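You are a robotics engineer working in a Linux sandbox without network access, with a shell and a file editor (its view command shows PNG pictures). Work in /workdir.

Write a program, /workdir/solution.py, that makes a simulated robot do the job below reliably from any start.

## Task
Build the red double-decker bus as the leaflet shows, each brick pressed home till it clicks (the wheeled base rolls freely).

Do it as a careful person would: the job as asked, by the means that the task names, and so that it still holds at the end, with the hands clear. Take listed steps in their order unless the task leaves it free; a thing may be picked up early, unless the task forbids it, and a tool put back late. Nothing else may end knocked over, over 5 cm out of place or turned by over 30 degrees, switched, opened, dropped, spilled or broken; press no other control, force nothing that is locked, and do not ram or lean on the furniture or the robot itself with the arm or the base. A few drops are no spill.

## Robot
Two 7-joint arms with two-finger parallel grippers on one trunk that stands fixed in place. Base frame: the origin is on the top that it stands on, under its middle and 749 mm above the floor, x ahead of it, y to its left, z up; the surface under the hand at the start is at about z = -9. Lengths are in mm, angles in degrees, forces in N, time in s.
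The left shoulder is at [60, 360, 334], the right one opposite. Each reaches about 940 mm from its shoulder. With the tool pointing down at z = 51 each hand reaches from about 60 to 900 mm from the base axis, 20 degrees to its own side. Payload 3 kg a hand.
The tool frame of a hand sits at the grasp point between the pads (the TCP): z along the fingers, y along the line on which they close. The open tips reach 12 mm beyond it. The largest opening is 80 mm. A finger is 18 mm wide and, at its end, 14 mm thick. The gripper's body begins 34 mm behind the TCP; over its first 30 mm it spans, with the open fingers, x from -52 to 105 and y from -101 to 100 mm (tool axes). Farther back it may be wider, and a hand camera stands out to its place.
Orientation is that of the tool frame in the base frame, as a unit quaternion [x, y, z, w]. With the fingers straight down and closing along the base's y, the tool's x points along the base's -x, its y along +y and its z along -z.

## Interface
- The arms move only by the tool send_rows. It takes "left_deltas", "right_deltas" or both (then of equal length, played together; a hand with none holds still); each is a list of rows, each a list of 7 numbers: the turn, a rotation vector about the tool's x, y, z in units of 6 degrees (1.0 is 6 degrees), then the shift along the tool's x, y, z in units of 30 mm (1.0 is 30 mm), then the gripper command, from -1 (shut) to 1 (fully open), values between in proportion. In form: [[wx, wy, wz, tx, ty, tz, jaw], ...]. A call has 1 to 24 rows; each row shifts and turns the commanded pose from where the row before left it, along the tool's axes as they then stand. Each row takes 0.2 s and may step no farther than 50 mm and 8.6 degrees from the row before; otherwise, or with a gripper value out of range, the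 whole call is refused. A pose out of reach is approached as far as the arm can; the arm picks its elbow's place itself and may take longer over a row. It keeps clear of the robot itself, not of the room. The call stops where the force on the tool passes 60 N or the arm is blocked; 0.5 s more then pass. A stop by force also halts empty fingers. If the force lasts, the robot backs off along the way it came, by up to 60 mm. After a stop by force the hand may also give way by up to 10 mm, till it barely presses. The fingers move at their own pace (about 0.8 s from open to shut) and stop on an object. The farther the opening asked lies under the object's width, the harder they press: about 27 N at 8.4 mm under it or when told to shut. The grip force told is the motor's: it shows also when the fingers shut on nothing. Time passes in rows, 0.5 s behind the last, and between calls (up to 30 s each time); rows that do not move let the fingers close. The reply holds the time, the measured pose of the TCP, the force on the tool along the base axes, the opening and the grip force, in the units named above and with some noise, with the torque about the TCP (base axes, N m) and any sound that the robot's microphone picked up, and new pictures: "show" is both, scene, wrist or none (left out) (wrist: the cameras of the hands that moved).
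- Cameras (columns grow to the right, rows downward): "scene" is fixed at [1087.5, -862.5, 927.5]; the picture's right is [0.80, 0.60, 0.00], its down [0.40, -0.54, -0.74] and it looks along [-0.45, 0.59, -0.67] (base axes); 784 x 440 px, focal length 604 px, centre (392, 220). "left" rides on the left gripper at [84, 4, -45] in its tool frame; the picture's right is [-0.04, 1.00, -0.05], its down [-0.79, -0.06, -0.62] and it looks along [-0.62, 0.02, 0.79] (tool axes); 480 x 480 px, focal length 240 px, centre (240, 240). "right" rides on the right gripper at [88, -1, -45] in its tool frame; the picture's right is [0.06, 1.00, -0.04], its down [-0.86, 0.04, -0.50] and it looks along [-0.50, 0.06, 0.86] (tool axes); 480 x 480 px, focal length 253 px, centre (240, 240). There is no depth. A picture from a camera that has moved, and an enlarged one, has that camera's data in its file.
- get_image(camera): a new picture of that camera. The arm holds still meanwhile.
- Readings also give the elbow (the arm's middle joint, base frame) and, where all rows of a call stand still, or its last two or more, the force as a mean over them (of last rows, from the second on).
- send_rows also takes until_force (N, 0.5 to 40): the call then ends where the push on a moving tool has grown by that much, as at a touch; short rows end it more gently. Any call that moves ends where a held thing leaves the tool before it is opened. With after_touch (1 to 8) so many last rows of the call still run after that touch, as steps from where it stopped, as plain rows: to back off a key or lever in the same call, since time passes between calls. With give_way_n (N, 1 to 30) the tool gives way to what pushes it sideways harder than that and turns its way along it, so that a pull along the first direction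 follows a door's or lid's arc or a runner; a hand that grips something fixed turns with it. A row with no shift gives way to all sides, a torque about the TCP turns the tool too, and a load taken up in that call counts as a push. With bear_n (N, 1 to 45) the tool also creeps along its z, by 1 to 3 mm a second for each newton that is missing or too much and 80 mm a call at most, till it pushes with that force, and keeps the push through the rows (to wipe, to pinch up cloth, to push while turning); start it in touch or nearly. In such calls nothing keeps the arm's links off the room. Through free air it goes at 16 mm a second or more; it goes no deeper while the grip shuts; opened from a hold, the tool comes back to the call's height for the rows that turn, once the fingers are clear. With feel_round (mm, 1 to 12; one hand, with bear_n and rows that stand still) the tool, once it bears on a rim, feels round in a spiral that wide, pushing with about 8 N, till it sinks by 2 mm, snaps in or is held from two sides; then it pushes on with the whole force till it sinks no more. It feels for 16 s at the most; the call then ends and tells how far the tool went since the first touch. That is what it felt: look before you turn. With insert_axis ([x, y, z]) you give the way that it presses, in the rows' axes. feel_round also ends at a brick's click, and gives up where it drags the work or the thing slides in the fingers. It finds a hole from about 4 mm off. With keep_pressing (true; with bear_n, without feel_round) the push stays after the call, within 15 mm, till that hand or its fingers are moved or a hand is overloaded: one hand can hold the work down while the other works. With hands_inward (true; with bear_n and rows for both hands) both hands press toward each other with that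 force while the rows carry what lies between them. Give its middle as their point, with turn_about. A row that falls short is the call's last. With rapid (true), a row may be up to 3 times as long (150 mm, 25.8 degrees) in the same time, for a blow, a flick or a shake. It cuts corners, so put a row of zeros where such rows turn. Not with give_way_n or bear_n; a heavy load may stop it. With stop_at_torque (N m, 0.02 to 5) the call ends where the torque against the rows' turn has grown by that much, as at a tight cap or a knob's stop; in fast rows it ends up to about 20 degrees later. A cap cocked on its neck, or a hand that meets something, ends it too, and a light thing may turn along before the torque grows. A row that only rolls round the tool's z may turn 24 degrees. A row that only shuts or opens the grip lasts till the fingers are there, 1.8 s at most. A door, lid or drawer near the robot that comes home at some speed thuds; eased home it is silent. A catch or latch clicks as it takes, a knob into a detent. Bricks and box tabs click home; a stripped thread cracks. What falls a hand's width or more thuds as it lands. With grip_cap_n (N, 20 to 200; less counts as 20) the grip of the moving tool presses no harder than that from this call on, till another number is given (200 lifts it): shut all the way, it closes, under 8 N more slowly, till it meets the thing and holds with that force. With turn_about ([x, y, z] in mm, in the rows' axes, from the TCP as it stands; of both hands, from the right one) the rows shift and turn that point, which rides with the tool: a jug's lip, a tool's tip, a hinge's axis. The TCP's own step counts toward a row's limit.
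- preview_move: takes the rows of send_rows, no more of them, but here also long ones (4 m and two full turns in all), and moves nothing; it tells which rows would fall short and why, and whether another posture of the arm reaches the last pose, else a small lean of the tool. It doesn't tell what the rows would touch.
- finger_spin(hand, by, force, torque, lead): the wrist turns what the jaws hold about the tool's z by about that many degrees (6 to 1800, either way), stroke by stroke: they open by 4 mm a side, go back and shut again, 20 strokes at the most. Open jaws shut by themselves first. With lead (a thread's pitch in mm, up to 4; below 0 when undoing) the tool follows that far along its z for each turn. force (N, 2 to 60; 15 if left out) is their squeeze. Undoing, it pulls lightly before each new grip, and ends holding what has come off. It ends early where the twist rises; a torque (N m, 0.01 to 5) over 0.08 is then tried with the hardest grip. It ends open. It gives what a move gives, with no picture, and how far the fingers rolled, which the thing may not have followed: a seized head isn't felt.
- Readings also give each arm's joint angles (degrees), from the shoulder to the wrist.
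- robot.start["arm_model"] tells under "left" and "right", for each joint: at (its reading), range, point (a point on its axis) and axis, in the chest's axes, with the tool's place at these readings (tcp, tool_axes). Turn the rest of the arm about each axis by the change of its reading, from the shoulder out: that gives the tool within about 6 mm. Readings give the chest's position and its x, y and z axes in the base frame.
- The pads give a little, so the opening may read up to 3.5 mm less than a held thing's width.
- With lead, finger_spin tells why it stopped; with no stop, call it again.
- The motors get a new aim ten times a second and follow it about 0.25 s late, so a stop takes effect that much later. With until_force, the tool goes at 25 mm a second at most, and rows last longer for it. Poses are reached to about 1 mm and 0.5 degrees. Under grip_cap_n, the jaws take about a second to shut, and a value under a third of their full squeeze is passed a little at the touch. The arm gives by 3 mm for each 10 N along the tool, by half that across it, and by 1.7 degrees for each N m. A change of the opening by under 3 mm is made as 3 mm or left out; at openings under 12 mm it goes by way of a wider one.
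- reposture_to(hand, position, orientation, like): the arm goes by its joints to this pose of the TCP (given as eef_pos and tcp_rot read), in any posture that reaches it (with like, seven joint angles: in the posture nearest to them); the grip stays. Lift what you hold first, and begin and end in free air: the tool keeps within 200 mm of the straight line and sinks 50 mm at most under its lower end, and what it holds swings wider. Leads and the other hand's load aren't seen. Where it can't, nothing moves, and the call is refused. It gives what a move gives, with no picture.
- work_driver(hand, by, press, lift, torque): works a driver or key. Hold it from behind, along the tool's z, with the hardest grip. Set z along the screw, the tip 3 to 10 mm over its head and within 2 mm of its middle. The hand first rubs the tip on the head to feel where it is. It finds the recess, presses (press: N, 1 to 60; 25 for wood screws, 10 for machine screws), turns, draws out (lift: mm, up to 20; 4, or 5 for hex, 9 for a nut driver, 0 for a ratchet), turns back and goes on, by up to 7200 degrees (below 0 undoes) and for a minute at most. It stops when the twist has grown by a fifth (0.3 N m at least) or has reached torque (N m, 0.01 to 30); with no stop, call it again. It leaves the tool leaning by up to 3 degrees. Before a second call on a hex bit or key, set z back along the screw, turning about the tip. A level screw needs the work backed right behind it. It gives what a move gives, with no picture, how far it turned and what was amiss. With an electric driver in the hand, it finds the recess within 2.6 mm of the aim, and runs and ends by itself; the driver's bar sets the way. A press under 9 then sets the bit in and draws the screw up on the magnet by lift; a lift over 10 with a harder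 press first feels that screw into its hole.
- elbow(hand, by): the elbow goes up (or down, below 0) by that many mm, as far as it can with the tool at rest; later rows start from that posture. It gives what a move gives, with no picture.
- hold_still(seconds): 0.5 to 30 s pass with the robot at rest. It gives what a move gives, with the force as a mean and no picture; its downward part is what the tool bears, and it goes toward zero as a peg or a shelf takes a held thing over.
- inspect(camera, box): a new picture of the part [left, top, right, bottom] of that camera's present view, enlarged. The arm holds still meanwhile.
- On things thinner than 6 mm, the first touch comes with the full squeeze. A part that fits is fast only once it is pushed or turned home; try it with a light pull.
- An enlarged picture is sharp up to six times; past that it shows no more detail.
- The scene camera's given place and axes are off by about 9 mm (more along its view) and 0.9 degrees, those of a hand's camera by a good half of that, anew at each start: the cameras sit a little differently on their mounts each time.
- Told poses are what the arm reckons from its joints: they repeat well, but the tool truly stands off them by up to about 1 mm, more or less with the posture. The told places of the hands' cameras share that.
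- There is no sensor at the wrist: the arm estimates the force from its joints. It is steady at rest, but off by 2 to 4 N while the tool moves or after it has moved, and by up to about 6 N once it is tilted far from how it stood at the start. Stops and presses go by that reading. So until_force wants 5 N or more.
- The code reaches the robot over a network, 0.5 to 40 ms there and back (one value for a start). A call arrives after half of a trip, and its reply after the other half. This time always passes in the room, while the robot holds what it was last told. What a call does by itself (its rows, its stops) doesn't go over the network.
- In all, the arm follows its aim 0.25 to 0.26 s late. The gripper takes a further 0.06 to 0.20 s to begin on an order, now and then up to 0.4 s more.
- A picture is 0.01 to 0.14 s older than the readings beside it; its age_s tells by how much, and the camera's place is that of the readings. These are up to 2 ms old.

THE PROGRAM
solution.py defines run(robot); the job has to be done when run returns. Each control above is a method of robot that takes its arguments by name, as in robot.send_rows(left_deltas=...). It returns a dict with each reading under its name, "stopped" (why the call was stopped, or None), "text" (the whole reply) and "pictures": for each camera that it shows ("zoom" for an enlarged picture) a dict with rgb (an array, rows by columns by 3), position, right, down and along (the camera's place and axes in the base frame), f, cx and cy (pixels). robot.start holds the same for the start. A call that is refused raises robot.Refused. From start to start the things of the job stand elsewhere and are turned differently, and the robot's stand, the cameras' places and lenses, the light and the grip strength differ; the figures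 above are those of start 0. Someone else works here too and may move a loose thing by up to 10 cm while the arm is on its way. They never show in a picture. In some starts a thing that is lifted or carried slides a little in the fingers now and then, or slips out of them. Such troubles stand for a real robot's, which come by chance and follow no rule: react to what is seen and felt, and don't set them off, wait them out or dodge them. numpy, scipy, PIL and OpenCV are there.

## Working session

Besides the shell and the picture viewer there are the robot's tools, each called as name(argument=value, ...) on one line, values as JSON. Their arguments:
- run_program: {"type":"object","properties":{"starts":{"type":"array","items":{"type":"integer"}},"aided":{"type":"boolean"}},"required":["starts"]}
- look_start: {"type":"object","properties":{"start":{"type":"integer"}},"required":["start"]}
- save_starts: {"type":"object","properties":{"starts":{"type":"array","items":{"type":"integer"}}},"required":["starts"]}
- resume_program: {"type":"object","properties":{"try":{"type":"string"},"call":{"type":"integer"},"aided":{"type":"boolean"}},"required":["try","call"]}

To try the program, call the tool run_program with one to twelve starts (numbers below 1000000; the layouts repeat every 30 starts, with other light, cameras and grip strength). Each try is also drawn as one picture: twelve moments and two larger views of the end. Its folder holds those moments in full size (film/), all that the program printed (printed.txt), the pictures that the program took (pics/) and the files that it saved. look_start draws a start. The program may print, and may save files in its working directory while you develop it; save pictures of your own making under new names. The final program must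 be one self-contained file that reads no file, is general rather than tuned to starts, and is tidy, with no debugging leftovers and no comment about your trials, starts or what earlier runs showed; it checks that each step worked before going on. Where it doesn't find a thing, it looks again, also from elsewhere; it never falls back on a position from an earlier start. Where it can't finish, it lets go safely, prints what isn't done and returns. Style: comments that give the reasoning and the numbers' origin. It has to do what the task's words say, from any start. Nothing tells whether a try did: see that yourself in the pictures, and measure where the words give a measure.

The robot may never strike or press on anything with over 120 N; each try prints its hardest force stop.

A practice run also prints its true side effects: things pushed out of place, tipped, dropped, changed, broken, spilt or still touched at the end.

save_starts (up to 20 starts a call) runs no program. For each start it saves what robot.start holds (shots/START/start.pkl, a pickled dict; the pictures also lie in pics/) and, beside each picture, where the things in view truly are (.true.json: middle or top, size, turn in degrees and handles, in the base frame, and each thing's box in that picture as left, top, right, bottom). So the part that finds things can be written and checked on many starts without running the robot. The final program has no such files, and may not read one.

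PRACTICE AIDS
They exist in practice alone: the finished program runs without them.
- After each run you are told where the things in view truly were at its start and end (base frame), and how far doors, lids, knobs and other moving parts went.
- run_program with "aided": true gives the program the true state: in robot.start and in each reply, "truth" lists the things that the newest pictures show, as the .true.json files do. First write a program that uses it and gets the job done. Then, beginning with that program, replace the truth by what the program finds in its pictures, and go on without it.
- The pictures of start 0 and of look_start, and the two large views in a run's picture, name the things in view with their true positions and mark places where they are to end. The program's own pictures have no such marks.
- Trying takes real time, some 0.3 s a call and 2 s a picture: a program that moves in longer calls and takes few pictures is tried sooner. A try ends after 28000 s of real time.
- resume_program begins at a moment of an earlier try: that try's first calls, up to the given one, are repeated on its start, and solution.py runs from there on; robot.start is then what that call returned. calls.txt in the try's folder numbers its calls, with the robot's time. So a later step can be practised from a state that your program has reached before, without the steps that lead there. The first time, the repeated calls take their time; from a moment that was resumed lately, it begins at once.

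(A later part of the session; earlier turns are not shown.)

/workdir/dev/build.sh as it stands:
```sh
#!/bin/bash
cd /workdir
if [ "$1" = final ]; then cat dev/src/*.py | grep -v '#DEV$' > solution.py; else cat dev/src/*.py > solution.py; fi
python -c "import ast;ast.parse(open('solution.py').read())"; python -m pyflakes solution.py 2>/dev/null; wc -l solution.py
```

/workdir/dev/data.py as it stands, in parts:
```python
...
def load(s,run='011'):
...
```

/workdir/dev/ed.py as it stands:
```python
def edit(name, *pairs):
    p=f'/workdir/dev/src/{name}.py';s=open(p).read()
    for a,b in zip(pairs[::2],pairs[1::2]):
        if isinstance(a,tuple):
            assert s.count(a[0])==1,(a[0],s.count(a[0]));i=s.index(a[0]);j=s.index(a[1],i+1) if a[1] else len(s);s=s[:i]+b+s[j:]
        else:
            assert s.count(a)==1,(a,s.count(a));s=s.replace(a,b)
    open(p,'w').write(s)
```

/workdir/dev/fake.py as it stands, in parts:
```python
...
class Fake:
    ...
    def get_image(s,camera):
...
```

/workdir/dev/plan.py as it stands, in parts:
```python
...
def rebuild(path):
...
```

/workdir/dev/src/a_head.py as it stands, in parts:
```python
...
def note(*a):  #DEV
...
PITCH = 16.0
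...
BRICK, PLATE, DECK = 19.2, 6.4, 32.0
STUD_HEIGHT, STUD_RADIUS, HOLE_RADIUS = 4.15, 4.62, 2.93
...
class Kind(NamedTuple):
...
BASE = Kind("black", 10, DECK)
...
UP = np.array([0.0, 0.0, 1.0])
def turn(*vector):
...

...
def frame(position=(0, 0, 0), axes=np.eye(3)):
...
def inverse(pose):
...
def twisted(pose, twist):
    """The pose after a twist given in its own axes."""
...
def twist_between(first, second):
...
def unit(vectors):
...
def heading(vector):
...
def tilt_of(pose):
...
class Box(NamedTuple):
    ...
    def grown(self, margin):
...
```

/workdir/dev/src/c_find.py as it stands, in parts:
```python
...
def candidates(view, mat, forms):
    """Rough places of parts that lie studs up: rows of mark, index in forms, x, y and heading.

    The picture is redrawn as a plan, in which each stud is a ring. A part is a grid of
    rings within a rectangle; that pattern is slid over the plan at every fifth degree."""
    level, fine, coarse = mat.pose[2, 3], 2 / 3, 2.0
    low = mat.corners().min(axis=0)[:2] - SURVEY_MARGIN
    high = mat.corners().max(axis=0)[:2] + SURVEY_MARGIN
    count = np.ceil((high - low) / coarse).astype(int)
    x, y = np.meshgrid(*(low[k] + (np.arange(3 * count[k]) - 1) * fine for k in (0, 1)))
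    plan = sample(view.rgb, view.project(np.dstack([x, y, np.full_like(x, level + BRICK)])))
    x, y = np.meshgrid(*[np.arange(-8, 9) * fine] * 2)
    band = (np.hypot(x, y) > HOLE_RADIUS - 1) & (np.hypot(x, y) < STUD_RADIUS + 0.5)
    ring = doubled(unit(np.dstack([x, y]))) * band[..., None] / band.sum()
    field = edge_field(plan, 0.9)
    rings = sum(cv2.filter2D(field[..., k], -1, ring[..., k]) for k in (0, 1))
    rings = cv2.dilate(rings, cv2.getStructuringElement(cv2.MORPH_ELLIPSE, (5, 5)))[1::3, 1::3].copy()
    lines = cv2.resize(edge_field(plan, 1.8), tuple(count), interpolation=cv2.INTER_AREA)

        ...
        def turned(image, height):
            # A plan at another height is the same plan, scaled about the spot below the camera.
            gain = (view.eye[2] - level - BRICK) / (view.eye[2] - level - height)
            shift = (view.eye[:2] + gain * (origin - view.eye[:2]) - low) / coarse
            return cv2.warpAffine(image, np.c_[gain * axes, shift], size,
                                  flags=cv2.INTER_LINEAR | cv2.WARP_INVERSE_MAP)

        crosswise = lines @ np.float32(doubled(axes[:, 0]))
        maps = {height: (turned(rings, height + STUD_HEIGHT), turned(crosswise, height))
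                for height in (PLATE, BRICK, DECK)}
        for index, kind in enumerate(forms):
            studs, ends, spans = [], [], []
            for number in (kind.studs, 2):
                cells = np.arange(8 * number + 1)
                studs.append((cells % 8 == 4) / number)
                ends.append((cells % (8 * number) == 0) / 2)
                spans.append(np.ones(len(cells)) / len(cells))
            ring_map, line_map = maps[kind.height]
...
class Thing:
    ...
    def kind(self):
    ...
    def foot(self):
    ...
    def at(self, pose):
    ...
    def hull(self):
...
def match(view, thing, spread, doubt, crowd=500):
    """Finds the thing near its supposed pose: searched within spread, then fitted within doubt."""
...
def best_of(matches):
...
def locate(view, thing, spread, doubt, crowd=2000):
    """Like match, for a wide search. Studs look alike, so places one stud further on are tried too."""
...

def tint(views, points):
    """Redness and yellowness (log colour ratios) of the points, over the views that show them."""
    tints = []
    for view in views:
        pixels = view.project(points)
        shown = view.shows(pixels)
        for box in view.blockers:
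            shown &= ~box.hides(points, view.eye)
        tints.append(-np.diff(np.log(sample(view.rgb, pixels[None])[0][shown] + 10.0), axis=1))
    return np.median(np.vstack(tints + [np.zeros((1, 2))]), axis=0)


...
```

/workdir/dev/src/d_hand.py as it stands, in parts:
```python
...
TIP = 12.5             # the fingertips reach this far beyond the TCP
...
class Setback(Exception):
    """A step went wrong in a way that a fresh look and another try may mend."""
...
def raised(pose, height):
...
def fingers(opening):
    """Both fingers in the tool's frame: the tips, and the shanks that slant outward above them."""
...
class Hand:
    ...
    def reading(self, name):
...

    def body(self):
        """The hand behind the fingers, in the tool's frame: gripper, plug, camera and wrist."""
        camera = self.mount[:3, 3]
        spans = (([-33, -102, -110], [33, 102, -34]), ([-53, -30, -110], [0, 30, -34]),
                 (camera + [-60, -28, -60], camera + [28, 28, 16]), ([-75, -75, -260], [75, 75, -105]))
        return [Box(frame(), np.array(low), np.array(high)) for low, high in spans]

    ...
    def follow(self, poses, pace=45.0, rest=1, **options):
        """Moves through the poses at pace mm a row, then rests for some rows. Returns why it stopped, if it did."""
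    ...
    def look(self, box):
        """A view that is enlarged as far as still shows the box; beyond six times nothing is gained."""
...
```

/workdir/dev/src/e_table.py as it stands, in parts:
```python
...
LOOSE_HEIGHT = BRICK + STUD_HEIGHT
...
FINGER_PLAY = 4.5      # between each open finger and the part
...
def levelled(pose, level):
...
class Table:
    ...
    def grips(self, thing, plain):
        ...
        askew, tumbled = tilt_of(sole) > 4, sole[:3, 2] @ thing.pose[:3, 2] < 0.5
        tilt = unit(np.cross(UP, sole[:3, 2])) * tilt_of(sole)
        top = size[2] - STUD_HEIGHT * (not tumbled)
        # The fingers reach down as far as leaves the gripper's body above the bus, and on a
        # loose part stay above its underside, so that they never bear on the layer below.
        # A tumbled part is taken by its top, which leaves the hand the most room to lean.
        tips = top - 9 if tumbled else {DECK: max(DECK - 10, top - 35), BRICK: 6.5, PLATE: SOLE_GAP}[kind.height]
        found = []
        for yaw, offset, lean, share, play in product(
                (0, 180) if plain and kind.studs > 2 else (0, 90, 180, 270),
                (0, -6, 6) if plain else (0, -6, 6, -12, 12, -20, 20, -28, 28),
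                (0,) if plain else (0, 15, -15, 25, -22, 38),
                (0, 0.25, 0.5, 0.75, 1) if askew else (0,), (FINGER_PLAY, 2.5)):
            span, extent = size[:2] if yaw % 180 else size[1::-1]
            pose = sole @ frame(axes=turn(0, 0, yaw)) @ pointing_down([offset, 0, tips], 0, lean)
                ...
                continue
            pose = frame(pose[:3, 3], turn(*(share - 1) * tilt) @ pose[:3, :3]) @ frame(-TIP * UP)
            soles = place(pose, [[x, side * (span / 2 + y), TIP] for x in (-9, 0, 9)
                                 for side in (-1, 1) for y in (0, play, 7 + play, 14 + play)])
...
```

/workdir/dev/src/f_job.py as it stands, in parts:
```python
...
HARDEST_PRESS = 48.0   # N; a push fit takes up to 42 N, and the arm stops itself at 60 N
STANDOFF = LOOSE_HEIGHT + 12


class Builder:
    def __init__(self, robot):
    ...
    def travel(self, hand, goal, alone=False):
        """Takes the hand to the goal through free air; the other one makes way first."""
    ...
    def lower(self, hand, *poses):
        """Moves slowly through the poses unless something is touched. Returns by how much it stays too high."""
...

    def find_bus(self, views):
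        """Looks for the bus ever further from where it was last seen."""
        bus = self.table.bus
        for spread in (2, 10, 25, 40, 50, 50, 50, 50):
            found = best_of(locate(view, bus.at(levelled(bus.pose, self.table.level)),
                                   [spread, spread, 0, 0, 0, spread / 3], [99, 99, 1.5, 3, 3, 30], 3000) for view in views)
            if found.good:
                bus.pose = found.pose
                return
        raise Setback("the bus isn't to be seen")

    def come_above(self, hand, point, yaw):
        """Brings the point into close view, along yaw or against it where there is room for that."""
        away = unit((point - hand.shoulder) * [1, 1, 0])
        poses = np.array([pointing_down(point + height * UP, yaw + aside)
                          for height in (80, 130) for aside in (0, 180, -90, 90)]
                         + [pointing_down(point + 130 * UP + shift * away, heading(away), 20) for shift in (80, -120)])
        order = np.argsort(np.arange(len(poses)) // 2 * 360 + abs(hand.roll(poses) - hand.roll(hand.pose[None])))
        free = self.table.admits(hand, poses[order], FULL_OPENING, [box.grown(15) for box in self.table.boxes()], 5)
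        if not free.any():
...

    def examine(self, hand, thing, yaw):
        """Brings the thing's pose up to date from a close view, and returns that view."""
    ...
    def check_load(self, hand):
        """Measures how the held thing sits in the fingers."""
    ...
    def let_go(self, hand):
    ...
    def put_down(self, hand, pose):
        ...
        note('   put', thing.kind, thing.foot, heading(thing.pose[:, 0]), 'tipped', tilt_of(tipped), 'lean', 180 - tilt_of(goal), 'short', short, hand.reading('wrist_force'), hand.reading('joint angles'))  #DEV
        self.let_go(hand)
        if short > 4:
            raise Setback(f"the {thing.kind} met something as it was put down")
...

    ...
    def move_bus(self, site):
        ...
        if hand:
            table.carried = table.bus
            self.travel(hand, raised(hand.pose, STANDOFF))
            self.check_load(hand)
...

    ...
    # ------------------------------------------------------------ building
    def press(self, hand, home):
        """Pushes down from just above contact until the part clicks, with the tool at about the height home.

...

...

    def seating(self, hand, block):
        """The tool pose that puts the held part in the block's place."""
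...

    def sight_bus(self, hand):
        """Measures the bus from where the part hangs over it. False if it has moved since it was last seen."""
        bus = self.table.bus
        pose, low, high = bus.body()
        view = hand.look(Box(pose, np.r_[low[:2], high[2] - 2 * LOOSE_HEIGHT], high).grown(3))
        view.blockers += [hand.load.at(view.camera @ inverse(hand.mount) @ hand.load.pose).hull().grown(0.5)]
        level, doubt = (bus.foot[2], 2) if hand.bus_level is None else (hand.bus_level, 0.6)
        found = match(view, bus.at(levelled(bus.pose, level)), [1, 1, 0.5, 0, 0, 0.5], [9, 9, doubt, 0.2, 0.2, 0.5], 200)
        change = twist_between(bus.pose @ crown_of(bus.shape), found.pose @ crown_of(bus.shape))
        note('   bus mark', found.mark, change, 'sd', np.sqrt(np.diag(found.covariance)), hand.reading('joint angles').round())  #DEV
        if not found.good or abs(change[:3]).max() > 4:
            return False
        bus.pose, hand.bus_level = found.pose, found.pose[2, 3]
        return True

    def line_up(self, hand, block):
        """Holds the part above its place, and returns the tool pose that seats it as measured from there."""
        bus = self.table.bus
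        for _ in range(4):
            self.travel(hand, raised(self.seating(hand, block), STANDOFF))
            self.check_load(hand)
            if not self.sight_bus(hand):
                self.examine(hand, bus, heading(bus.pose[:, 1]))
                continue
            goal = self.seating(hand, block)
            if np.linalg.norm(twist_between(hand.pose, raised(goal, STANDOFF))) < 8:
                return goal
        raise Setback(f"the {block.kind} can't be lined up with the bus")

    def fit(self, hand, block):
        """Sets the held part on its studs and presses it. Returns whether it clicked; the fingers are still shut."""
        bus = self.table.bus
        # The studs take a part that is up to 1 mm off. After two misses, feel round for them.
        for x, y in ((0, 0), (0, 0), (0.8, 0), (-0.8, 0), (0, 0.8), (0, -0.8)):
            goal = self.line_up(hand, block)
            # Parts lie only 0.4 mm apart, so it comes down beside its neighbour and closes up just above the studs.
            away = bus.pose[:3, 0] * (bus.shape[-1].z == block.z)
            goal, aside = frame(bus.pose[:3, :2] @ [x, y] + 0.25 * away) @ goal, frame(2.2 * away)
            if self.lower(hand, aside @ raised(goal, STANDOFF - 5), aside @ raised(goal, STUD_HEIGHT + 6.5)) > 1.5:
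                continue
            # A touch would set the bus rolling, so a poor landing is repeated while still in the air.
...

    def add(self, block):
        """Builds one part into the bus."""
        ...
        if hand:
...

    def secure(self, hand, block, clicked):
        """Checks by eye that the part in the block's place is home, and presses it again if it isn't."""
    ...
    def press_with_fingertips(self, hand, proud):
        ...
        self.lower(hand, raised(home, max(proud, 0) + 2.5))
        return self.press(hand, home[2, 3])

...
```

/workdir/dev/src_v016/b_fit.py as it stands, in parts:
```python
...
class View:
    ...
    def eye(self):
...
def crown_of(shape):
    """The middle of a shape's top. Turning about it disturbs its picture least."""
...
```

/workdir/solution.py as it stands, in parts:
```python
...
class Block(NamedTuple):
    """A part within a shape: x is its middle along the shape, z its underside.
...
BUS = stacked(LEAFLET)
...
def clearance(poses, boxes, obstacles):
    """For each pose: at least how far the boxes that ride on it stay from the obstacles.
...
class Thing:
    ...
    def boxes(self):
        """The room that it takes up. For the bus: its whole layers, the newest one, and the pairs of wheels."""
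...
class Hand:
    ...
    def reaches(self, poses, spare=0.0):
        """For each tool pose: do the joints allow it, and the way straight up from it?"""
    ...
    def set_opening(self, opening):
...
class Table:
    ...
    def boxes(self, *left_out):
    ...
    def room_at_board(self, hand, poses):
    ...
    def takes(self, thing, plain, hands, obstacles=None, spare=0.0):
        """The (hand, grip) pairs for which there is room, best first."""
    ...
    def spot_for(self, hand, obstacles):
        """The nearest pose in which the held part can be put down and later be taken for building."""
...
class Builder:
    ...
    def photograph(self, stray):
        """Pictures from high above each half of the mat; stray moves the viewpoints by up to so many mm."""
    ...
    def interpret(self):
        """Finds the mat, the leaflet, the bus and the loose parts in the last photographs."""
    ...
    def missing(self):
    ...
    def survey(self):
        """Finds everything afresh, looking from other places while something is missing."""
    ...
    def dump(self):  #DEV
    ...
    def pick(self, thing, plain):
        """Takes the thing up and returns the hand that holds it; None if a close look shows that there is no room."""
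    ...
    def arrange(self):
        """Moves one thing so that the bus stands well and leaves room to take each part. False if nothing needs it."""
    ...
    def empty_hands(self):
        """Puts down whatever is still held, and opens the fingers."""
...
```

View /workdir/dev/v.png

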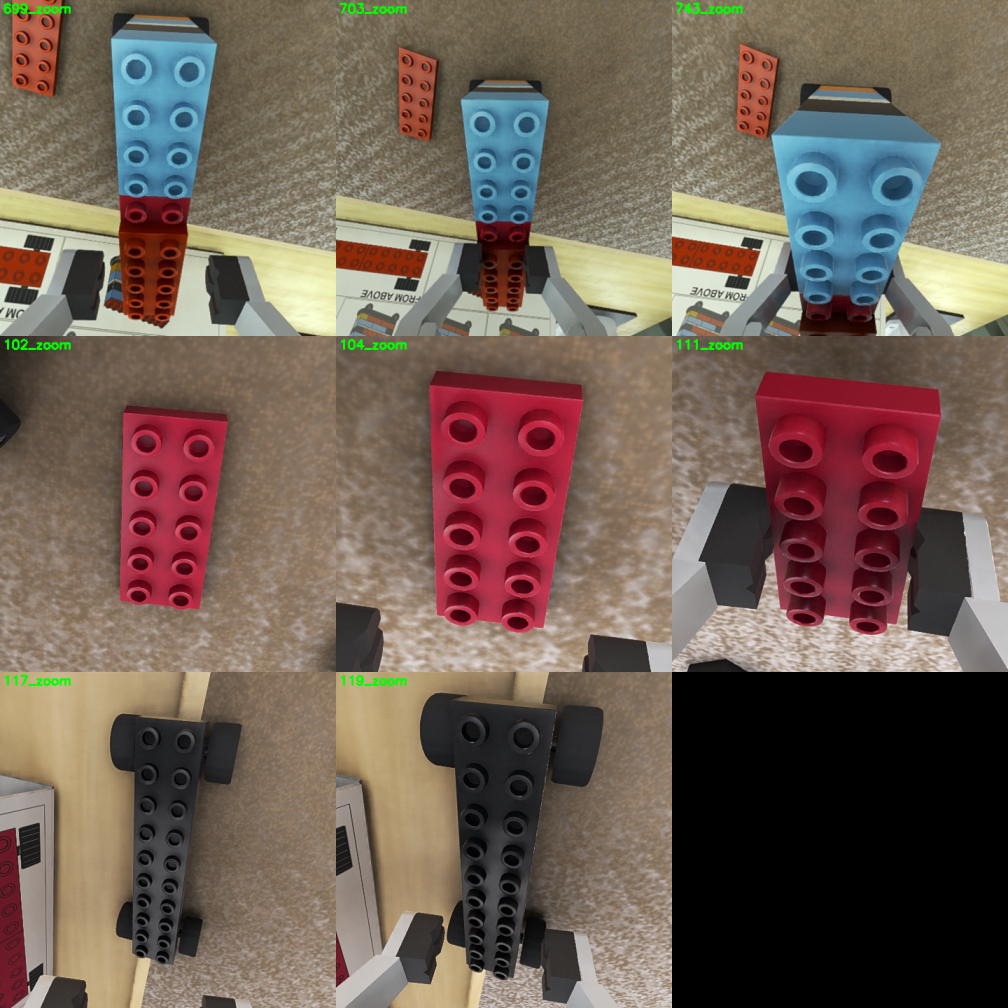

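```bash
cd /workdir/dev; for f in ../runs/0{16,18,19,21}_start*/log.txt; do grep -E "^(ADD|MOVE)|SLIP" $f | grep -B1 -A1 SLIP | cut -c1-64 | tr '\n' ' ' | sed 's/--/\n/g'; grep -q SLIP $f && echo; done; cat ../runs/0{19,21}_start*/log.txt | grep "load mark" | python -c "
import sys,re,numpy as np
L=np.array([[float(x) for x in re.findall(r'-?\d+\.?\d*',l)][:7] for l in sys.stdin]); print(len(L))
print(L[(abs(L[:,1:4]).max(1)>1.3)|(abs(L[:,4:]).max(1)>2.5)])"
```

```text
ADD 7 white 2x3 plate [654.43 -72.84   0.94] 375.8 cpu 59.71       SLIP 394.4 [464.8   5.9  99.5] MOVE white 2x3 plate [491.74  -4.99   1.11] 412.6 
ADD 3 yellow 2x2 brick [ 690.08 -139.77    1.06] 244.6 cpu 56.12       SLIP 260.4 [642.5 -55.   56.1] MOVE black 2x2 brick [655.31  10.94   1.08] 277.5 
 ADD 13 blue 2x4 brick [ 425.66 -163.85    0.93] 640.5 cpu 94.27       SLIP 651.0 [442.4 -68.1  95.6] ADD 13 blue 2x4 brick [ 435.43 -112.78    0.96] 671.1 cpu 106.41 
 ADD 17 red 2x5 plate [518.96 336.88   1.2 ] 852.5 cpu 123.17       SLIP 867.3 [538.8 128.1 151.1] MOVE BUS [509.31  52.51   1.13] [514.69  18.19   1.05] 3.4 
MOVE BUS [414.   270.64   8.33] [491.94 148.19   7.38] -6.88       SLIP 140.3 [414.8 269.9  78.5] MOVE red 2x5 plate [493.43 222.8    8.86] 153.7 
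ADD 13 blue 2x4 brick [ 481.54 -366.91    4.66] 531.8 cpu 71.94       SLIP 544.8 [ 525.7 -120.2  136.7] MOVE blue 2x4 brick [ 518.4  -153.15    4.86] 563.2 
ADD 10 red 2x4 brick [ 656.49 -102.31    3.36] 449.1 cpu 66.41       SLIP 460.5 [589.3 -30.8  58.2] ADD 10 red 2x4 brick [626.74 -72.7    2.81] 478.8 cpu 80.15 ADD 11 red 2x4 brick [ 423.67 -155.55    3.07] 519.2 cpu 82.27       SLIP 530.5 [446.8 -20.4  79.2] ADD 11 red 2x4 brick [435.49 -77.04   2.77] 547.3 cpu 95.57 
426
[[ 8.500e-01  4.400e-01 -2.100e-01 -2.440e+00 -1.500e-01  1.000e-01
  -2.300e-01]
 [ 8.500e-01 -1.500e-01  9.000e-02 -2.270e+00  8.000e-02 -3.000e-02
   4.000e-02]
 [ 8.800e-01  4.700e-01 -4.400e-01 -1.930e+00  1.100e-01  6.000e-02
  -2.000e-02]
 [ 9.000e-01  3.700e-01 -4.600e-01 -3.630e+00  1.500e-01  3.100e-01
  -8.000e-02]
 [ 8.500e-01 -2.200e-01  3.500e-01  1.560e+00  3.000e-02 -7.000e-02
   2.000e-02]
 [ 8.600e-01 -2.000e-02 -2.900e-01 -4.070e+00  9.000e-02  3.900e-01
   2.700e-01]
 [ 8.800e-01  3.000e-01 -3.000e-01  1.440e+00  2.800e-01  1.000e-02
   2.600e-01]
 [ 8.600e-01 -7.000e-02 -5.020e+00  7.100e-01 -4.390e+00  3.500e-01
  -1.560e+00]
 [ 4.100e-01 -1.495e+01 -2.350e+00 -2.200e+00 -1.000e-02  9.970e+00
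   1.690e+00]
 [ 8.600e-01  2.700e-01  3.200e-01 -3.100e+00 -8.000e-02 -1.700e-01
  -1.100e-01]
 [ 8.200e-01 -5.000e-02 -1.900e-01 -3.140e+00  4.000e-02  2.000e-02
  -1.700e-01]
 [ 8.300e-01 -1.000e-02  1.200e-01 -3.510e+00 -1.000e-02 -3.700e-01
   7.000e-02]
 [ 8.400e-01  5.000e-02 -2.000e-02 -4.560e+00 -1.100e-01 -8.000e-02
   1.500e-01]
 [ 8.200e-01 -2.600e-01 -1.000e-02 -1.560e+00 -1.400e-01  6.000e-02
   1.100e-01]
 [ 8.900e-01  4.800e-01 -2.000e-02  1.410e+00 -1.300e-01 -1.100e-01
   3.000e-02]
 [ 8.500e-01  4.000e-02  4.000e-02 -1.750e+00  1.000e-01 -3.400e-01
  -1.200e-01]
 [ 3.700e-01 -5.800e-01 -1.000e-01 -1.560e+00  3.000e-02  2.000e-02
  -1.900e-01]
 [ 7.000e-01 -2.600e-01 -2.040e+00 -1.000e-01 -4.140e+00  4.000e-02
  -4.700e-01]
 [ 8.900e-01  2.000e-01 -8.000e-02 -4.420e+00  3.000e-02 -2.900e-01
  -1.800e-01]
 [ 8.900e-01 -2.200e-01 -1.500e-01 -2.350e+00 -0.000e+00 -1.200e-01
   2.400e-01]
 [ 7.700e-01 -1.400e-01  9.000e-02 -4.000e+00  3.400e-01  7.800e-01
   2.900e-01]
 [ 8.300e-01 -1.800e-01  1.200e-01 -4.670e+00 -6.000e-02 -5.800e-01
   1.300e-01]
 [ 8.500e-01  1.800e-01 -1.600e-01 -2.720e+00 -0.000e+00 -2.000e-02
   1.400e-01]
 [ 8.500e-01  2.400e-01 -1.000e-02  1.710e+00 -7.000e-02 -6.500e-01
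   1.500e-01]
 [ 7.800e-01 -2.700e-01  1.200e-01 -3.360e+00 -3.000e-02  9.000e-02
   1.900e-01]
 [ 8.700e-01  1.500e-01 -5.000e-02  1.640e+00 -2.300e-01 -5.500e-01
   1.000e-02]
 [ 8.200e-01 -2.500e-01  1.500e-01 -3.040e+00  8.000e-02 -1.300e-01
   2.100e-01]
 [ 8.400e-01 -5.500e-01  1.100e-01 -2.230e+00  2.000e-02  1.100e-01
   2.400e-01]]
```

```bash
cd /workdir/dev; cat > /tmp/e1.py <<'EOF'
from ed import edit
edit('f_job',
 ("    def press(self, hand, home):", "    def seating("),
'''    def press(self, hand, home, patience):
        """Pushes down from just above contact until the part clicks, which puts the TCP at about home.

        Returns whether the part went onto the studs and whether it clicked, and leaves the hand at
        rest where it got to. A part that merely stands on the studs is pressed with patience newtons
        at most: if it slipped in under the full force, it would strike home hard.

        The arm gives by about 0.5 mm for each newton, and as it gives, the tool also swerves
        away from the shoulder by a third of that. Each step allows for this and mends what
        is left, yielding 0.15 mm for each newton of sideways force so as not to fight the studs."""
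        unloaded, inward = hand.reading("wrist_force"), unit((hand.shoulder - home) * [1, 1, 0])
        lead, force, entered, clicked = np.zeros(3), np.zeros(3), False, False
        entry = home[2] + ENTERED
        # Where the tool gets beyond home without a click, the part is sliding in the fingers.
        while not clicked and force[2] < (HARDEST_PRESS if entered else patience) and hand.pose[2, 3] > home[2] - 1.5:
            before = hand.pose[:3, 3]
            step = 0.8 * (home - before + 0.15 * force) * [1, 1, 0] + 2.4 * (0.3 * inward * (force[2] > 3) - UP)
            why = hand.follow([frame(step) @ hand.aim], rest=0)
            lead += step - (hand.pose[:3, 3] - before)
            force = hand.reading("wrist_force") - unloaded
            if force[2] > 5:
                entry = max(entry, hand.pose[2, 3] - 1)
            entered, clicked = hand.pose[2, 3] < entry, hand.heard_click()
            note('     press', (hand.pose[:3, 3] - home), 'h', hand.pose[2, 3] - home[2], 'F', force, 'lead', lead, hand.reading('wrist_torque'))  #DEV
            if why:
                return entered, clicked
        hand.follow([frame(-lead) @ hand.aim], pace=5)
        return entered, clicked or hand.heard_click()

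''',
 ("    def sight_bus(self, hand):", "    def add(self, block):"),
'''    def sight_bus(self, hand):
        """Measures the bus from where the part hangs over it. False if it has moved since it was last seen."""
        bus, view = self.table.bus, self.view_past_load(hand)
        level, doubt = (bus.foot[2], 2) if hand.bus_level is None else (hand.bus_level, 0.6)
        found = match(view, bus.at(levelled(bus.pose, level)), [1, 1, 0.5, 0, 0, 0.5], [9, 9, doubt, 0.2, 0.2, 0.5], 200)
        change = twist_between(bus.pose @ crown_of(bus.shape), found.pose @ crown_of(bus.shape))
        note('   bus mark', found.mark, change, 'sd', np.sqrt(np.diag(found.covariance)), hand.reading('joint angles').round())  #DEV
        if not found.good or abs(change[:3]).max() > 4:
            return False
        bus.pose, hand.bus_level = found.pose, found.pose[2, 3]
        return True

    def view_past_load(self, hand):
        pose, low, high = self.table.bus.body()
        view = hand.look(Box(pose, np.r_[low[:2], high[2] - 2 * LOOSE_HEIGHT], high).grown(3))
        view.blockers += [hand.load.at(view.camera @ inverse(hand.mount) @ hand.load.pose).hull().grown(0.5)]
        return view

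    def line_up(self, hand, block):
        """Holds the part above its place, and returns the tool pose that seats it as measured from there."""
        bus = self.table.bus
        for _ in range(4):
            self.travel(hand, raised(self.seating(hand, block), STANDOFF))
            self.check_load(hand)
            if not self.sight_bus(hand):
                self.examine(hand, bus, heading(bus.pose[:, 1]))
                continue
            goal = self.seating(hand, block)
            if np.linalg.norm(twist_between(hand.pose, raised(goal, STANDOFF))) < 8:
                return goal
        raise Setback(f"the {block.kind} can't be lined up with the bus")

    def comes_free(self, hand):
        """Lifts the held part off the studs. If the bus comes up with it, sets both down again."""
        down, lift = hand.pose, 9.0
        hand.follow([raised(down, lift)])
        hanging = self.table.bus.at(raised(self.table.bus.pose, lift))
        found = match(self.view_past_load(hand), hanging, [1, 1, 1, 1, 2, 1], [2, 2, 2, 3, 5, 3], 200)
        note('   free?', found.mark, twist_between(hanging.pose, found.pose))  #DEV
        if not found.good or found.pose[2, 3] < hanging.foot[2] - lift / 2:
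            return True
        self.lower(hand, down)
        return False

    def fit(self, hand, block):
        """Sets the held part on its studs and presses it. Returns whether it clicked; the fingers are still shut."""
        bus = self.table.bus
        # The studs take a part that is up to about 0.8 mm off. After two misses, feel round for them.
        for attempt, shift in enumerate(((0, 0), (0, 0), (0.6, 0), (-0.6, 0), (0, 0.6), (0, -0.6), (0, 0))):
            goal = self.line_up(hand, block)
            # Parts lie only 0.4 mm apart, so it comes down beside its neighbour and closes up just above the studs.
            away = bus.pose[:3, 0] * (bus.shape[-1].z == block.z)
            goal, aside = frame(bus.pose[:3, :2] @ shift + 0.15 * away) @ goal, frame(2.2 * away)
            if self.lower(hand, aside @ raised(goal, STANDOFF - 5), aside @ raised(goal, STUD_HEIGHT + 6.5)) > 1.5:
                continue
            # A touch would set the bus rolling, so a poor landing is repeated while still in the air.
            for tolerance in np.linspace(0.3, 0.5, 6):
                hand.follow([raised(goal, STUD_HEIGHT + 4.5), raised(goal, STUD_HEIGHT + 1.7)])
                note('     stage', twist_between(goal, hand.pose), 'away', away @ goal[:3, 0])  #DEV
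                if np.linalg.norm((hand.pose - goal)[:2, 3]) < tolerance:
                    break
            entered, clicked = self.press(hand, goal[:3, 3], patience=12 + 3 * attempt)
            note('   pressed', *shift, 'click', clicked, entered, twist_between(goal, hand.pose), hand.reading('wrist_force'))  #DEV
            if entered or clicked or not self.comes_free(hand):
                return clicked
        raise Setback(f"the {block.kind} won't go onto its studs")

''',
 "            self.let_go(hand)\n            self.secure(hand, block, clicked)", "            self.let_go(hand)\n            self.secure(hand, block, clicked or hand.heard_click())",
 "        return self.press(hand, home[2, 3])", "        return self.press(hand, home[:3, 3], patience=24)[1]",
 "STANDOFF = LOOSE_HEIGHT + 12\n", """STANDOFF = LOOSE_HEIGHT + 12
# Under a light push, a part that is in line sinks about 1 mm over the studs' bevels.
ENTERED = STUD_HEIGHT - 0.65
""",
 "            table.carried = table.bus\n", "            table.carried, table.bus.pose = table.bus, hand.pose @ hand.load.pose\n")
edit('d_hand', "    def body(self):", '''    def heard_click(self):
        return "click" in str(self.reply.get("heard"))

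    def body(self):''')
edit('e_table',
 "        for yaw, offset, lean, share, play in product(", "        for yaw, offset, lean, slant, play in product(",
 "                (0, 0.25, 0.5, 0.75, 1) if askew else (0,), (FINGER_PLAY, 2.5)):", "                (0,) if plain else (0, 0.5, -0.5, 1, -1), (FINGER_PLAY, 2.5)):",
 "            pose = frame(pose[:3, 3], turn(*(share - 1) * tilt) @ pose[:3, :3]) @ frame(-TIP * UP)\n",
 """            # The hand needn't be square to the thing, as the closing pads turn it by a few degrees.
            swing = (slant - 1) / 2 * tilt if askew else 13 * slant * np.cross(across, UP)
            pose = frame(pose[:3, 3], turn(*swing) @ pose[:3, :3]) @ frame(-TIP * UP)
""")
EOF
PYTHONPATH=. python /tmp/e1.py; ./build.sh; cat plan.py; time python plan.py ../runs/019_start14/survey1.pkl
```

```text
1673 solution.py
from fake import *
import sys
def rebuild(path):
    n=int(path.split('start')[1].split('/')[0]);d=pickle.load(open(path,'rb'))
    b=Builder.__new__(Builder);r=Fake(n);b.hands=[Hand(r,s) for s in('left','right')]
    b.table=t=Table(b.hands,Box(*d['mat']));t.board=Box(*d['board']);b.site,b.sited=None,False
    mk=lambda x:Thing(tuple(Block(Kind(*k),a,z) for k,a,z in x[0]),x[1])
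    t.bus=d['bus'] and mk(d['bus']);t.parts=[mk(x) for x in d['parts']]
    t.parts=[p for p in t.parts if not t.bus or clearance(frame()[None],p.boxes(),[t.bus.body()])[0]>-4]
    for h,m in zip(b.hands,d['mounts']): h.mount=m
    b.views=[[View(cv2.imdecode(v[0],1),*v[1:4],[Box(*x) for x in v[4]]) for v in s] for s in d['views']]
    return b
COL=dict(red=(220,0,0),blue=(90,160,255),black=(0,0,0),white=(255,255,255),yellow=(255,200,0))
def draw(t,marks=()):
    im=np.full((560,900,3),170,np.uint8);o=np.array([260,t.mat.pose[1,3]-450])
    def poly(b,c): cv2.fillConvexPoly(im,cv2.convexHull((b.corners()[:,:2]-o)[:,::-1].astype(np.int32)),c)
    poly(t.mat,(150,120,90));poly(t.board,(220,220,220))
    for p in t.parts+[t.bus]:
        for b in p.boxes(): poly(b,COL[p.kind.colour])
    for a,b in marks: cv2.arrowedLine(im,tuple((a[:2]-o)[::-1].astype(int)),tuple((b[:2]-o)[::-1].astype(int)),(0,255,0),2)
    return im
def sim(path):
    b=rebuild(path);t=b.table;im0=draw(t);marks=[];out=[]
    def pick(thing,plain):
        hand,grip=t.takes(thing,plain,b.hands)[0];hand.opening=grip.opening
        b.travel(hand,grip.pose);hand.reply[hand.side+'_opening']=hand.robot.r[hand.side+'_opening']=grip.span
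        hand.load=thing.at(inverse(hand.pose)@thing.pose@frame(axes=turn(0,0,grip.yaw*(thing.kind.studs==2))))
        if thing in t.parts: t.parts.remove(thing)
        out.append(f'{thing.kind}(t{tilt_of(thing.pose):.0f} y{grip.yaw} c{grip.cost:.1f})');marks.append([thing.foot.copy()]);return hand
    b.pick=pick;b.check_load=lambda h:None;b.examine=lambda *a:None
    pd=b.put_down
    def put(h,p): l=h.load;x=pd(h,p) or l.at(p);marks[-1].append(x.foot);return x
    b.put_down=put;t0=time.time()
    try:
        for k in range(20):
            t1=time.time()
            if not b.arrange(): break
    except Setback as e: out.append('SETBACK '+str(e))
    print(path.split('/')[-2],len(out),round(time.time()-t0,1),round(time.time()-t1,1),out)
    return im0,draw(t,[m for m in marks if len(m)==2])
if __name__=='__main__':
    ims=[]
    for p in sys.argv[1:]: ims+=sim(p)
    sheet(ims,2 if len(ims)<8 else 4,.7 if len(ims)<8 else .5)
019_start14 3 5.9 0.2 ['white 2x3 plate(t0 y90 c-6.5)', 'blue 2x4 brick(t0 y90 c-7.2)', 'black 2x10 base(t1 y180 c-4.0)']
real	0m6.923s
user	0m6.056s
sys	0m0.198s
```

```bash
cd /workdir/dev; cat > /tmp/e1.py <<'EOF'
from ed import edit
edit('c_find',
 "    level, fine, coarse = mat.pose[2, 3], 2 / 3, 2.0\n", "    level, fine, coarse = mat.pose[2, 3], 2 / 3, 2.0\n    plane = level + max(BRICK, min(form.height for form in forms))\n",
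 "np.full_like(x, level + BRICK)", "np.full_like(x, plane)",
 "(view.eye[2] - level - BRICK) /", "(view.eye[2] - plane) /",
 "for height in (PLATE, BRICK, DECK)}", "for height in {form.height for form in forms}}",
 "def tint(views, points):", '''def bus_guesses(view, mat, shape):
    """Poses of the begun bus that fit the longest level stretch of its top, likeliest first."""
    newest = shape[-1]
    covered = round(newest.x / PITCH + (newest.kind.studs + BASE.studs) / 2)
    studs, height, end = max((covered, newest.top, -1), (BASE.studs - covered, newest.z, 1))
    middle = end * (BASE.studs - studs) / 2 * PITCH
    return [frame([x, y, mat.pose[2, 3]], turn(0, 0, yaw + about)) @ frame([-middle, 0, 0])
            for _, _, x, y, yaw in candidates(view, mat, [Kind("", studs, height)])[:20] for about in (0, 180)]


def tint(views, points):''')
edit('f_job', ("    def find_bus(self, views):", "    def come_above("),
'''    def find_bus(self, views):
        """Looks for the begun bus where it was last seen, and failing that everywhere."""
        table, bus = self.table, self.table.bus
        spread, doubt = [2, 2, 0, 0, 0, 1.5], [99, 99, 1.5, 3, 3, 30]
        found = best_of(locate(view, bus.at(levelled(bus.pose, table.level)), spread, doubt, 300) for view in views)
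        if found.mark < 0.6:
            # It may also stand askew, with wheels off the mat.
            spread, doubt = [2, 2, 1, 3, 1, 1.5], [99, 99, 4, 9, 3, 30]
            for view in views:
                rough = best_of([found] + [match(view, bus.at(pose), spread, doubt, 150)
                                           for pose in bus_guesses(view, table.mat, bus.shape)])
                found = best_of([found] + [locate(view, bus.at(twisted(rough.pose, [0, 0, 0, 0, 0, about])), spread, doubt, 500)
                                           for about in (0, 180)])
        note('   find_bus', found.mark, found.pose[:3, 3], heading(found.pose[:, 0]), tilt_of(found.pose), 'was', bus.foot)  #DEV
        if not found.good:
            raise Setback("the bus isn't to be seen")
        bus.pose = found.pose

''')
EOF
PYTHONPATH=. python /tmp/e1.py; ./build.sh; cat fake.py | head -30; cat dv.py; nproc; cat > tb.py <<'EOF'
from plan import *
import glob, multiprocessing as mp
def one(p):
    b = rebuild(p); bus = b.table.bus
    if bus is None or len(bus.shape) == 1: return
    true = bus.pose.copy(); views = [v[1] for v in b.views]
    m0 = [round(float(match(v, bus, [1,1,0,0,0,1], [99, 99, 1.5, 3, 3, 30]).mark), 2) for v in views]
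    bus.pose = twisted(true, [*np.random.default_rng(len(p)).uniform(-70, 70, 2), 0, 0, 0, 20]); t = time.time()
    try: b.find_bus(views); r = twist_between(true, bus.pose)
    except Setback: r = 'FAIL'
    return p.split('runs/')[1], len(bus.shape), m0, r, round(time.time() - t)
if __name__ == '__main__':
    with mp.Pool(4) as P:
        for r in P.imap(one, sorted(glob.glob('../runs/019*/survey*.pkl') + glob.glob('../runs/021*/survey*.pkl'))):
            if r: print(*r)
EOF
OMP_NUM_THREADS=1 timeout 560 python tb.py
```

```text
1691 solution.py
from dv import *
class Fake:
    def __init__(s,n):
        s.start=pickle.load(open(f'/workdir/shots/{n%30}/start.pkl','rb'));s.r=dict(s.start);s.r['stopped']=None;s.rows=0
    def send_rows(s,**k):
        s.r=dict(s.r)
        for h in('left','right'):
            T=frame(s.r[h+'_eef_pos'],Rotation.from_quat(s.r[h+'_tcp_rot']).as_matrix())
            for r in k.get(h+'_deltas',[]):
                r=np.array(r);assert np.linalg.norm(r[:3])*6<=8.6 and np.linalg.norm(r[3:6])*30<=50;s.rows+=1
                T=T@frame(r[3:6]*30,turn(*r[:3]*6))
            s.r[h+'_eef_pos']=T[:3,3];s.r[h+'_tcp_rot']=Rotation.from_matrix(T[:3,:3]).as_quat()
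        return s.r
    def get_image(s,camera):
        p=dict(s.start['pictures'][camera]);P=lambda r:frame(r[camera+'_eef_pos'],Rotation.from_quat(r[camera+'_tcp_rot']).as_matrix())
        C=P(s.r)@inverse(P(s.start))@mkview(p).camera
        p.update(right=C[:3,0],down=C[:3,1],along=C[:3,2],position=C[:3,3]);return {'pictures':{camera:p,'zoom':p}}
    def inspect(s,camera,box): print(box,end=' ');return s.get_image(camera)
if __name__=='__main__':
    r=Fake(29);b=Builder(r);b.photograph(0);print(r.rows,[h.pose[:3,3] for h in b.hands]);b.interpret()
    h=b.hands[1]
    for rr in(760,780,790,800): print(h.reaches(np.array([pointing_down([60+rr,-360,15],0)])),h.wrists(np.array([pointing_down([60+rr,-360,15],0)]))[0,:3,3])
    print(h.roll(np.array([pointing_down([500,-360,15],y) for y in(-119,45,209)])))
    b.table.parts=[Thing((Block(RED4),),frame([550,-200,0]))]
    try: b.calibrate(h)
    except Setback as e: print(e,h.pose)
import glob,time
from data import *
for _f in sorted(glob.glob('/workdir/dev/src/*.py')): exec(compile(open(_f).read(),_f,'exec'))
def mkview(p,bl=()):
    A=np.c_[p['right'],p['down'],p['along']];A=Rotation.from_matrix(A).as_matrix()
    return View(p['rgb'],frame(p['position'],A),p['f'],(p['cx'],p['cy']),bl)
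def kind_of(t):
    n=t['name']
    if 'base' in n: return BASE
    c=n.replace('light ','').split()[0]
    return Kind(c,int(round(t['size'][0]/16)),PLATE if 'plate' in n else BRICK)
def pose_of(t): return frame([*t['centre'][:2],t['centre'][2]-t['size'][2]/2],turn(0,0,t['yaw']))
def overlay(view,items,sc=1,gam=1):
    im=cv2.resize(view.rgb,None,fx=sc,fy=sc,interpolation=cv2.INTER_CUBIC)
    if gam!=1: im=(255*(im/255)**gam).astype(np.uint8)
    for shape,pose in items:
        e=visible_edges(view,shape,pose)
        px=np.round((view.project(place(pose,e.points))+.5)*sc-.5).astype(int)
        px=px[(px[:,0]<im.shape[1])&(px[:,1]<im.shape[0])]
        im[px[:,1],px[:,0]]=(0,255,0)
    return im
rng=np.random.default_rng(0)
def calview(s,d,CAL=pickle.load(open('/workdir/dev/cal.pkl','rb'))):
    v=mkview(d['pic']);v.camera=v.camera@CAL[s,d['hand']];return v
def matz(D): return np.median([t['foot_top_z'][0] for d in D for t in d['truth'] or []])
def mosaic(s,D):
    w=[d for d in D if d['tag']=='wide'][1];v=calview(s,w)
    big=cv2.resize(v.rgb,None,fx=4,fy=4,interpolation=cv2.INTER_CUBIC)
    for k,d in enumerate([d for d in D if d['tag']=='tile']): big[k//4*480:k//4*480+480,k%4*480:k%4*480+480]=d['pic']['rgb']
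    return View(big,v.camera,d['pic']['f'],(960,960))
2
019_start12/survey2.pkl 2 [0.74, 0.73] [-0.02 -0.63  0.01 -0.81  0.04  0.16] 26
019_start15/survey2.pkl 7 [0.78, 0.78] [ 1.31  5.12  0.91  4.99 -0.06 -0.12] 43
019_start15/survey3.pkl 14 [0.65, 0.71] [-0.    0.16 -0.02  0.07  0.01  0.04] 93
019_start15/survey4.pkl 14 [0.66, 0.7] [-0.1  -0.    0.09 -0.01  0.02  0.02] 77
019_start15/survey5.pkl 14 [0.78, 0.67] [-0.02  0.01 -0.02  0.01  0.01 -0.  ] 73
019_start18/survey2.pkl 10 [0.8, 0.75] [ 0.02 -0.01  0.05  0.   -0.   -0.  ] 53
019_start3/survey2.pkl 2 [0.68, 0.75] [-0.02  0.87  0.36 -0.2   0.46 -0.19] 8
019_start4/survey3.pkl 8 [0.67, 0.62] [ 0.02  0.01  0.02 -0.   -0.01  0.  ] 44
019_start4/survey4.pkl 8 [0.65, 0.61] [ 0.11  0.11  0.32 -0.01 -0.01 -0.  ] 17
019_start4/survey5.pkl 8 [0.63, 0.62] [ 0.02 -0.   -0.01  0.   -0.02  0.01] 11
021_start10/survey2.pkl 3 [0.8, 0.77] [ 0.    0.01  0.03  0.   -0.    0.  ] 36
021_start10/survey3.pkl 13 [0.78, 0.8] [-1.06  0.62 -0.22  0.29 -0.06  0.26] 29
021_start10/survey4.pkl 17 [0.78, 0.81] [ 0.01 -0.    0.   -0.   -0.   -0.  ] 96
021_start10/survey5.pkl 17 [0.78, 0.81] [ 0.02  0.01 -0.03 -0.   -0.01 -0.  ] 90
021_start20/survey2.pkl 3 [0.73, 0.73] [-0.02  0.02 -0.04  0.02  0.01 -0.  ] 38
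021_start21/survey2.pkl 7 [0.83, 0.77] [ 0.01 -0.01  0.02 -0.01 -0.   -0.  ] 46
021_start24/survey2.pkl 14 [0.71, 0.82] [-0.   -0.    0.01 -0.    0.    0.  ] 92
021_start25/survey2.pkl 8 [0.66, 0.6] [-0.01 -0.01 -0.04 -0.01  0.    0.  ] 46
021_start25/survey3.pkl 8 [0.63, 0.54] [ 0.02  0.   -0.04 -0.   -0.02 -0.  ] 47
021_start25/survey4.pkl 8 [0.69, 0.57] [ 0.03  0.   -0.04 -0.   -0.03 -0.  ] 56
021_start27/survey2.pkl 2 [0.8, 0.77] [ 0.   -0.    0.03 -0.    0.01  0.  ] 27
021_start28/survey2.pkl 13 [0.74, 0.74] [-0.    0.01 -0.04 -0.   -0.    0.  ] 53
021_start8/survey2.pkl 10 [0.79, 0.66] [ 0.02  0.    0.08  0.01 -0.02 -0.  ] 48
021_start8/survey3.pkl 11 [0.76, 0.69] [-0.13 -0.    0.19  0.01  0.09  0.01] 43
```

```bash
cd /workdir/dev; cat > exp/scr.py <<'EOF'


def run(robot):
    b = Builder(robot)
    seed = int(abs(robot.start['left_eef_pos'][0] * 10 + robot.start['pictures']['scene']['rgb'].sum())) % 1000
    rng = np.random.default_rng(seed)
    target = rng.integers(3, 8)
    while b.built < target:
        try:
            b.empty_hands(); b.survey()
            while b.built < target:
                if not b.arrange(): b.add(BUS[b.built])
        except Setback as e: note('SETBACK', e)
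    t = b.table; done = []
    for n, part in enumerate(list(rng.permutation(t.parts))[:9]):
        try:
            if any(np.linalg.norm((part.foot - p)[:2]) < 90 for p in done) or not t.takes(part, True, b.hands): continue
            h = b.pick(part, True)
            if not h: continue
            if len(done) < 2:
                g = raised(b.seating(h, Block(part.kind, (-40, 40)[len(done)], t.bus.shape[-1].top)), STANDOFF - 10) @ frame([0, rng.uniform(-9, 9), 0], turn(0, 0, rng.uniform(-25, 25)))
            else:
                spot = t.spot_for(h, t.boxes() + [Box(frame(p), -np.ones(3) * 30, np.ones(3) * 30) for p in done])
                g = raised(spot @ inverse(h.load.pose), 110)
                if n % 3 == 0:
                    o = min(t.parts, key=lambda p: np.linalg.norm(p.foot - spot[:3, 3]))
                    g[:2, 3] = o.foot[:2] + rng.uniform(-22, 22, 2); g[2, 3] -= 50
                else:
                    for k in range(50):
                        g2 = raised(g, 10) @ frame(axes=turn(*([rng.choice([-1, 1]) * rng.uniform(35, 70), 0, 0] if k < 25 and n % 2 else [0, rng.choice([-1, 1]) * rng.uniform(45, 85), 0])))
                        if h.reaches(g2[None], 10)[0] and t.room_at_board(h, g2[None])[0] > 40 and clearance(g2[None], h.body(), t.boxes())[0] > 15: g = g2; break
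            b.travel(h, g); h.load = None; h.set_opening(80); done.append(np.r_[g[:2, 3], t.level])
            note('DROP', part.kind, g[:3, 3], 180 - tilt_of(g))
            h.follow([raised(h.pose, 80)])
        except Setback as e:
            note('SETBACK', e); b.empty_hands()
    for stray in (0, 60):
        b.photograph(stray)
        try: b.interpret()
        except Setback as e: note(e)
        b.dump()
        note('MISSING', b.dumps, [str(k) for k in b.missing().elements()])
    pickle.dump(robot.get_image(camera='scene').get('truth'), open('truth.pkl', 'wb'))
EOF
cat src/[a-f]*.py exp/scr.py > ../solution.py
```

```text
(no output)
```

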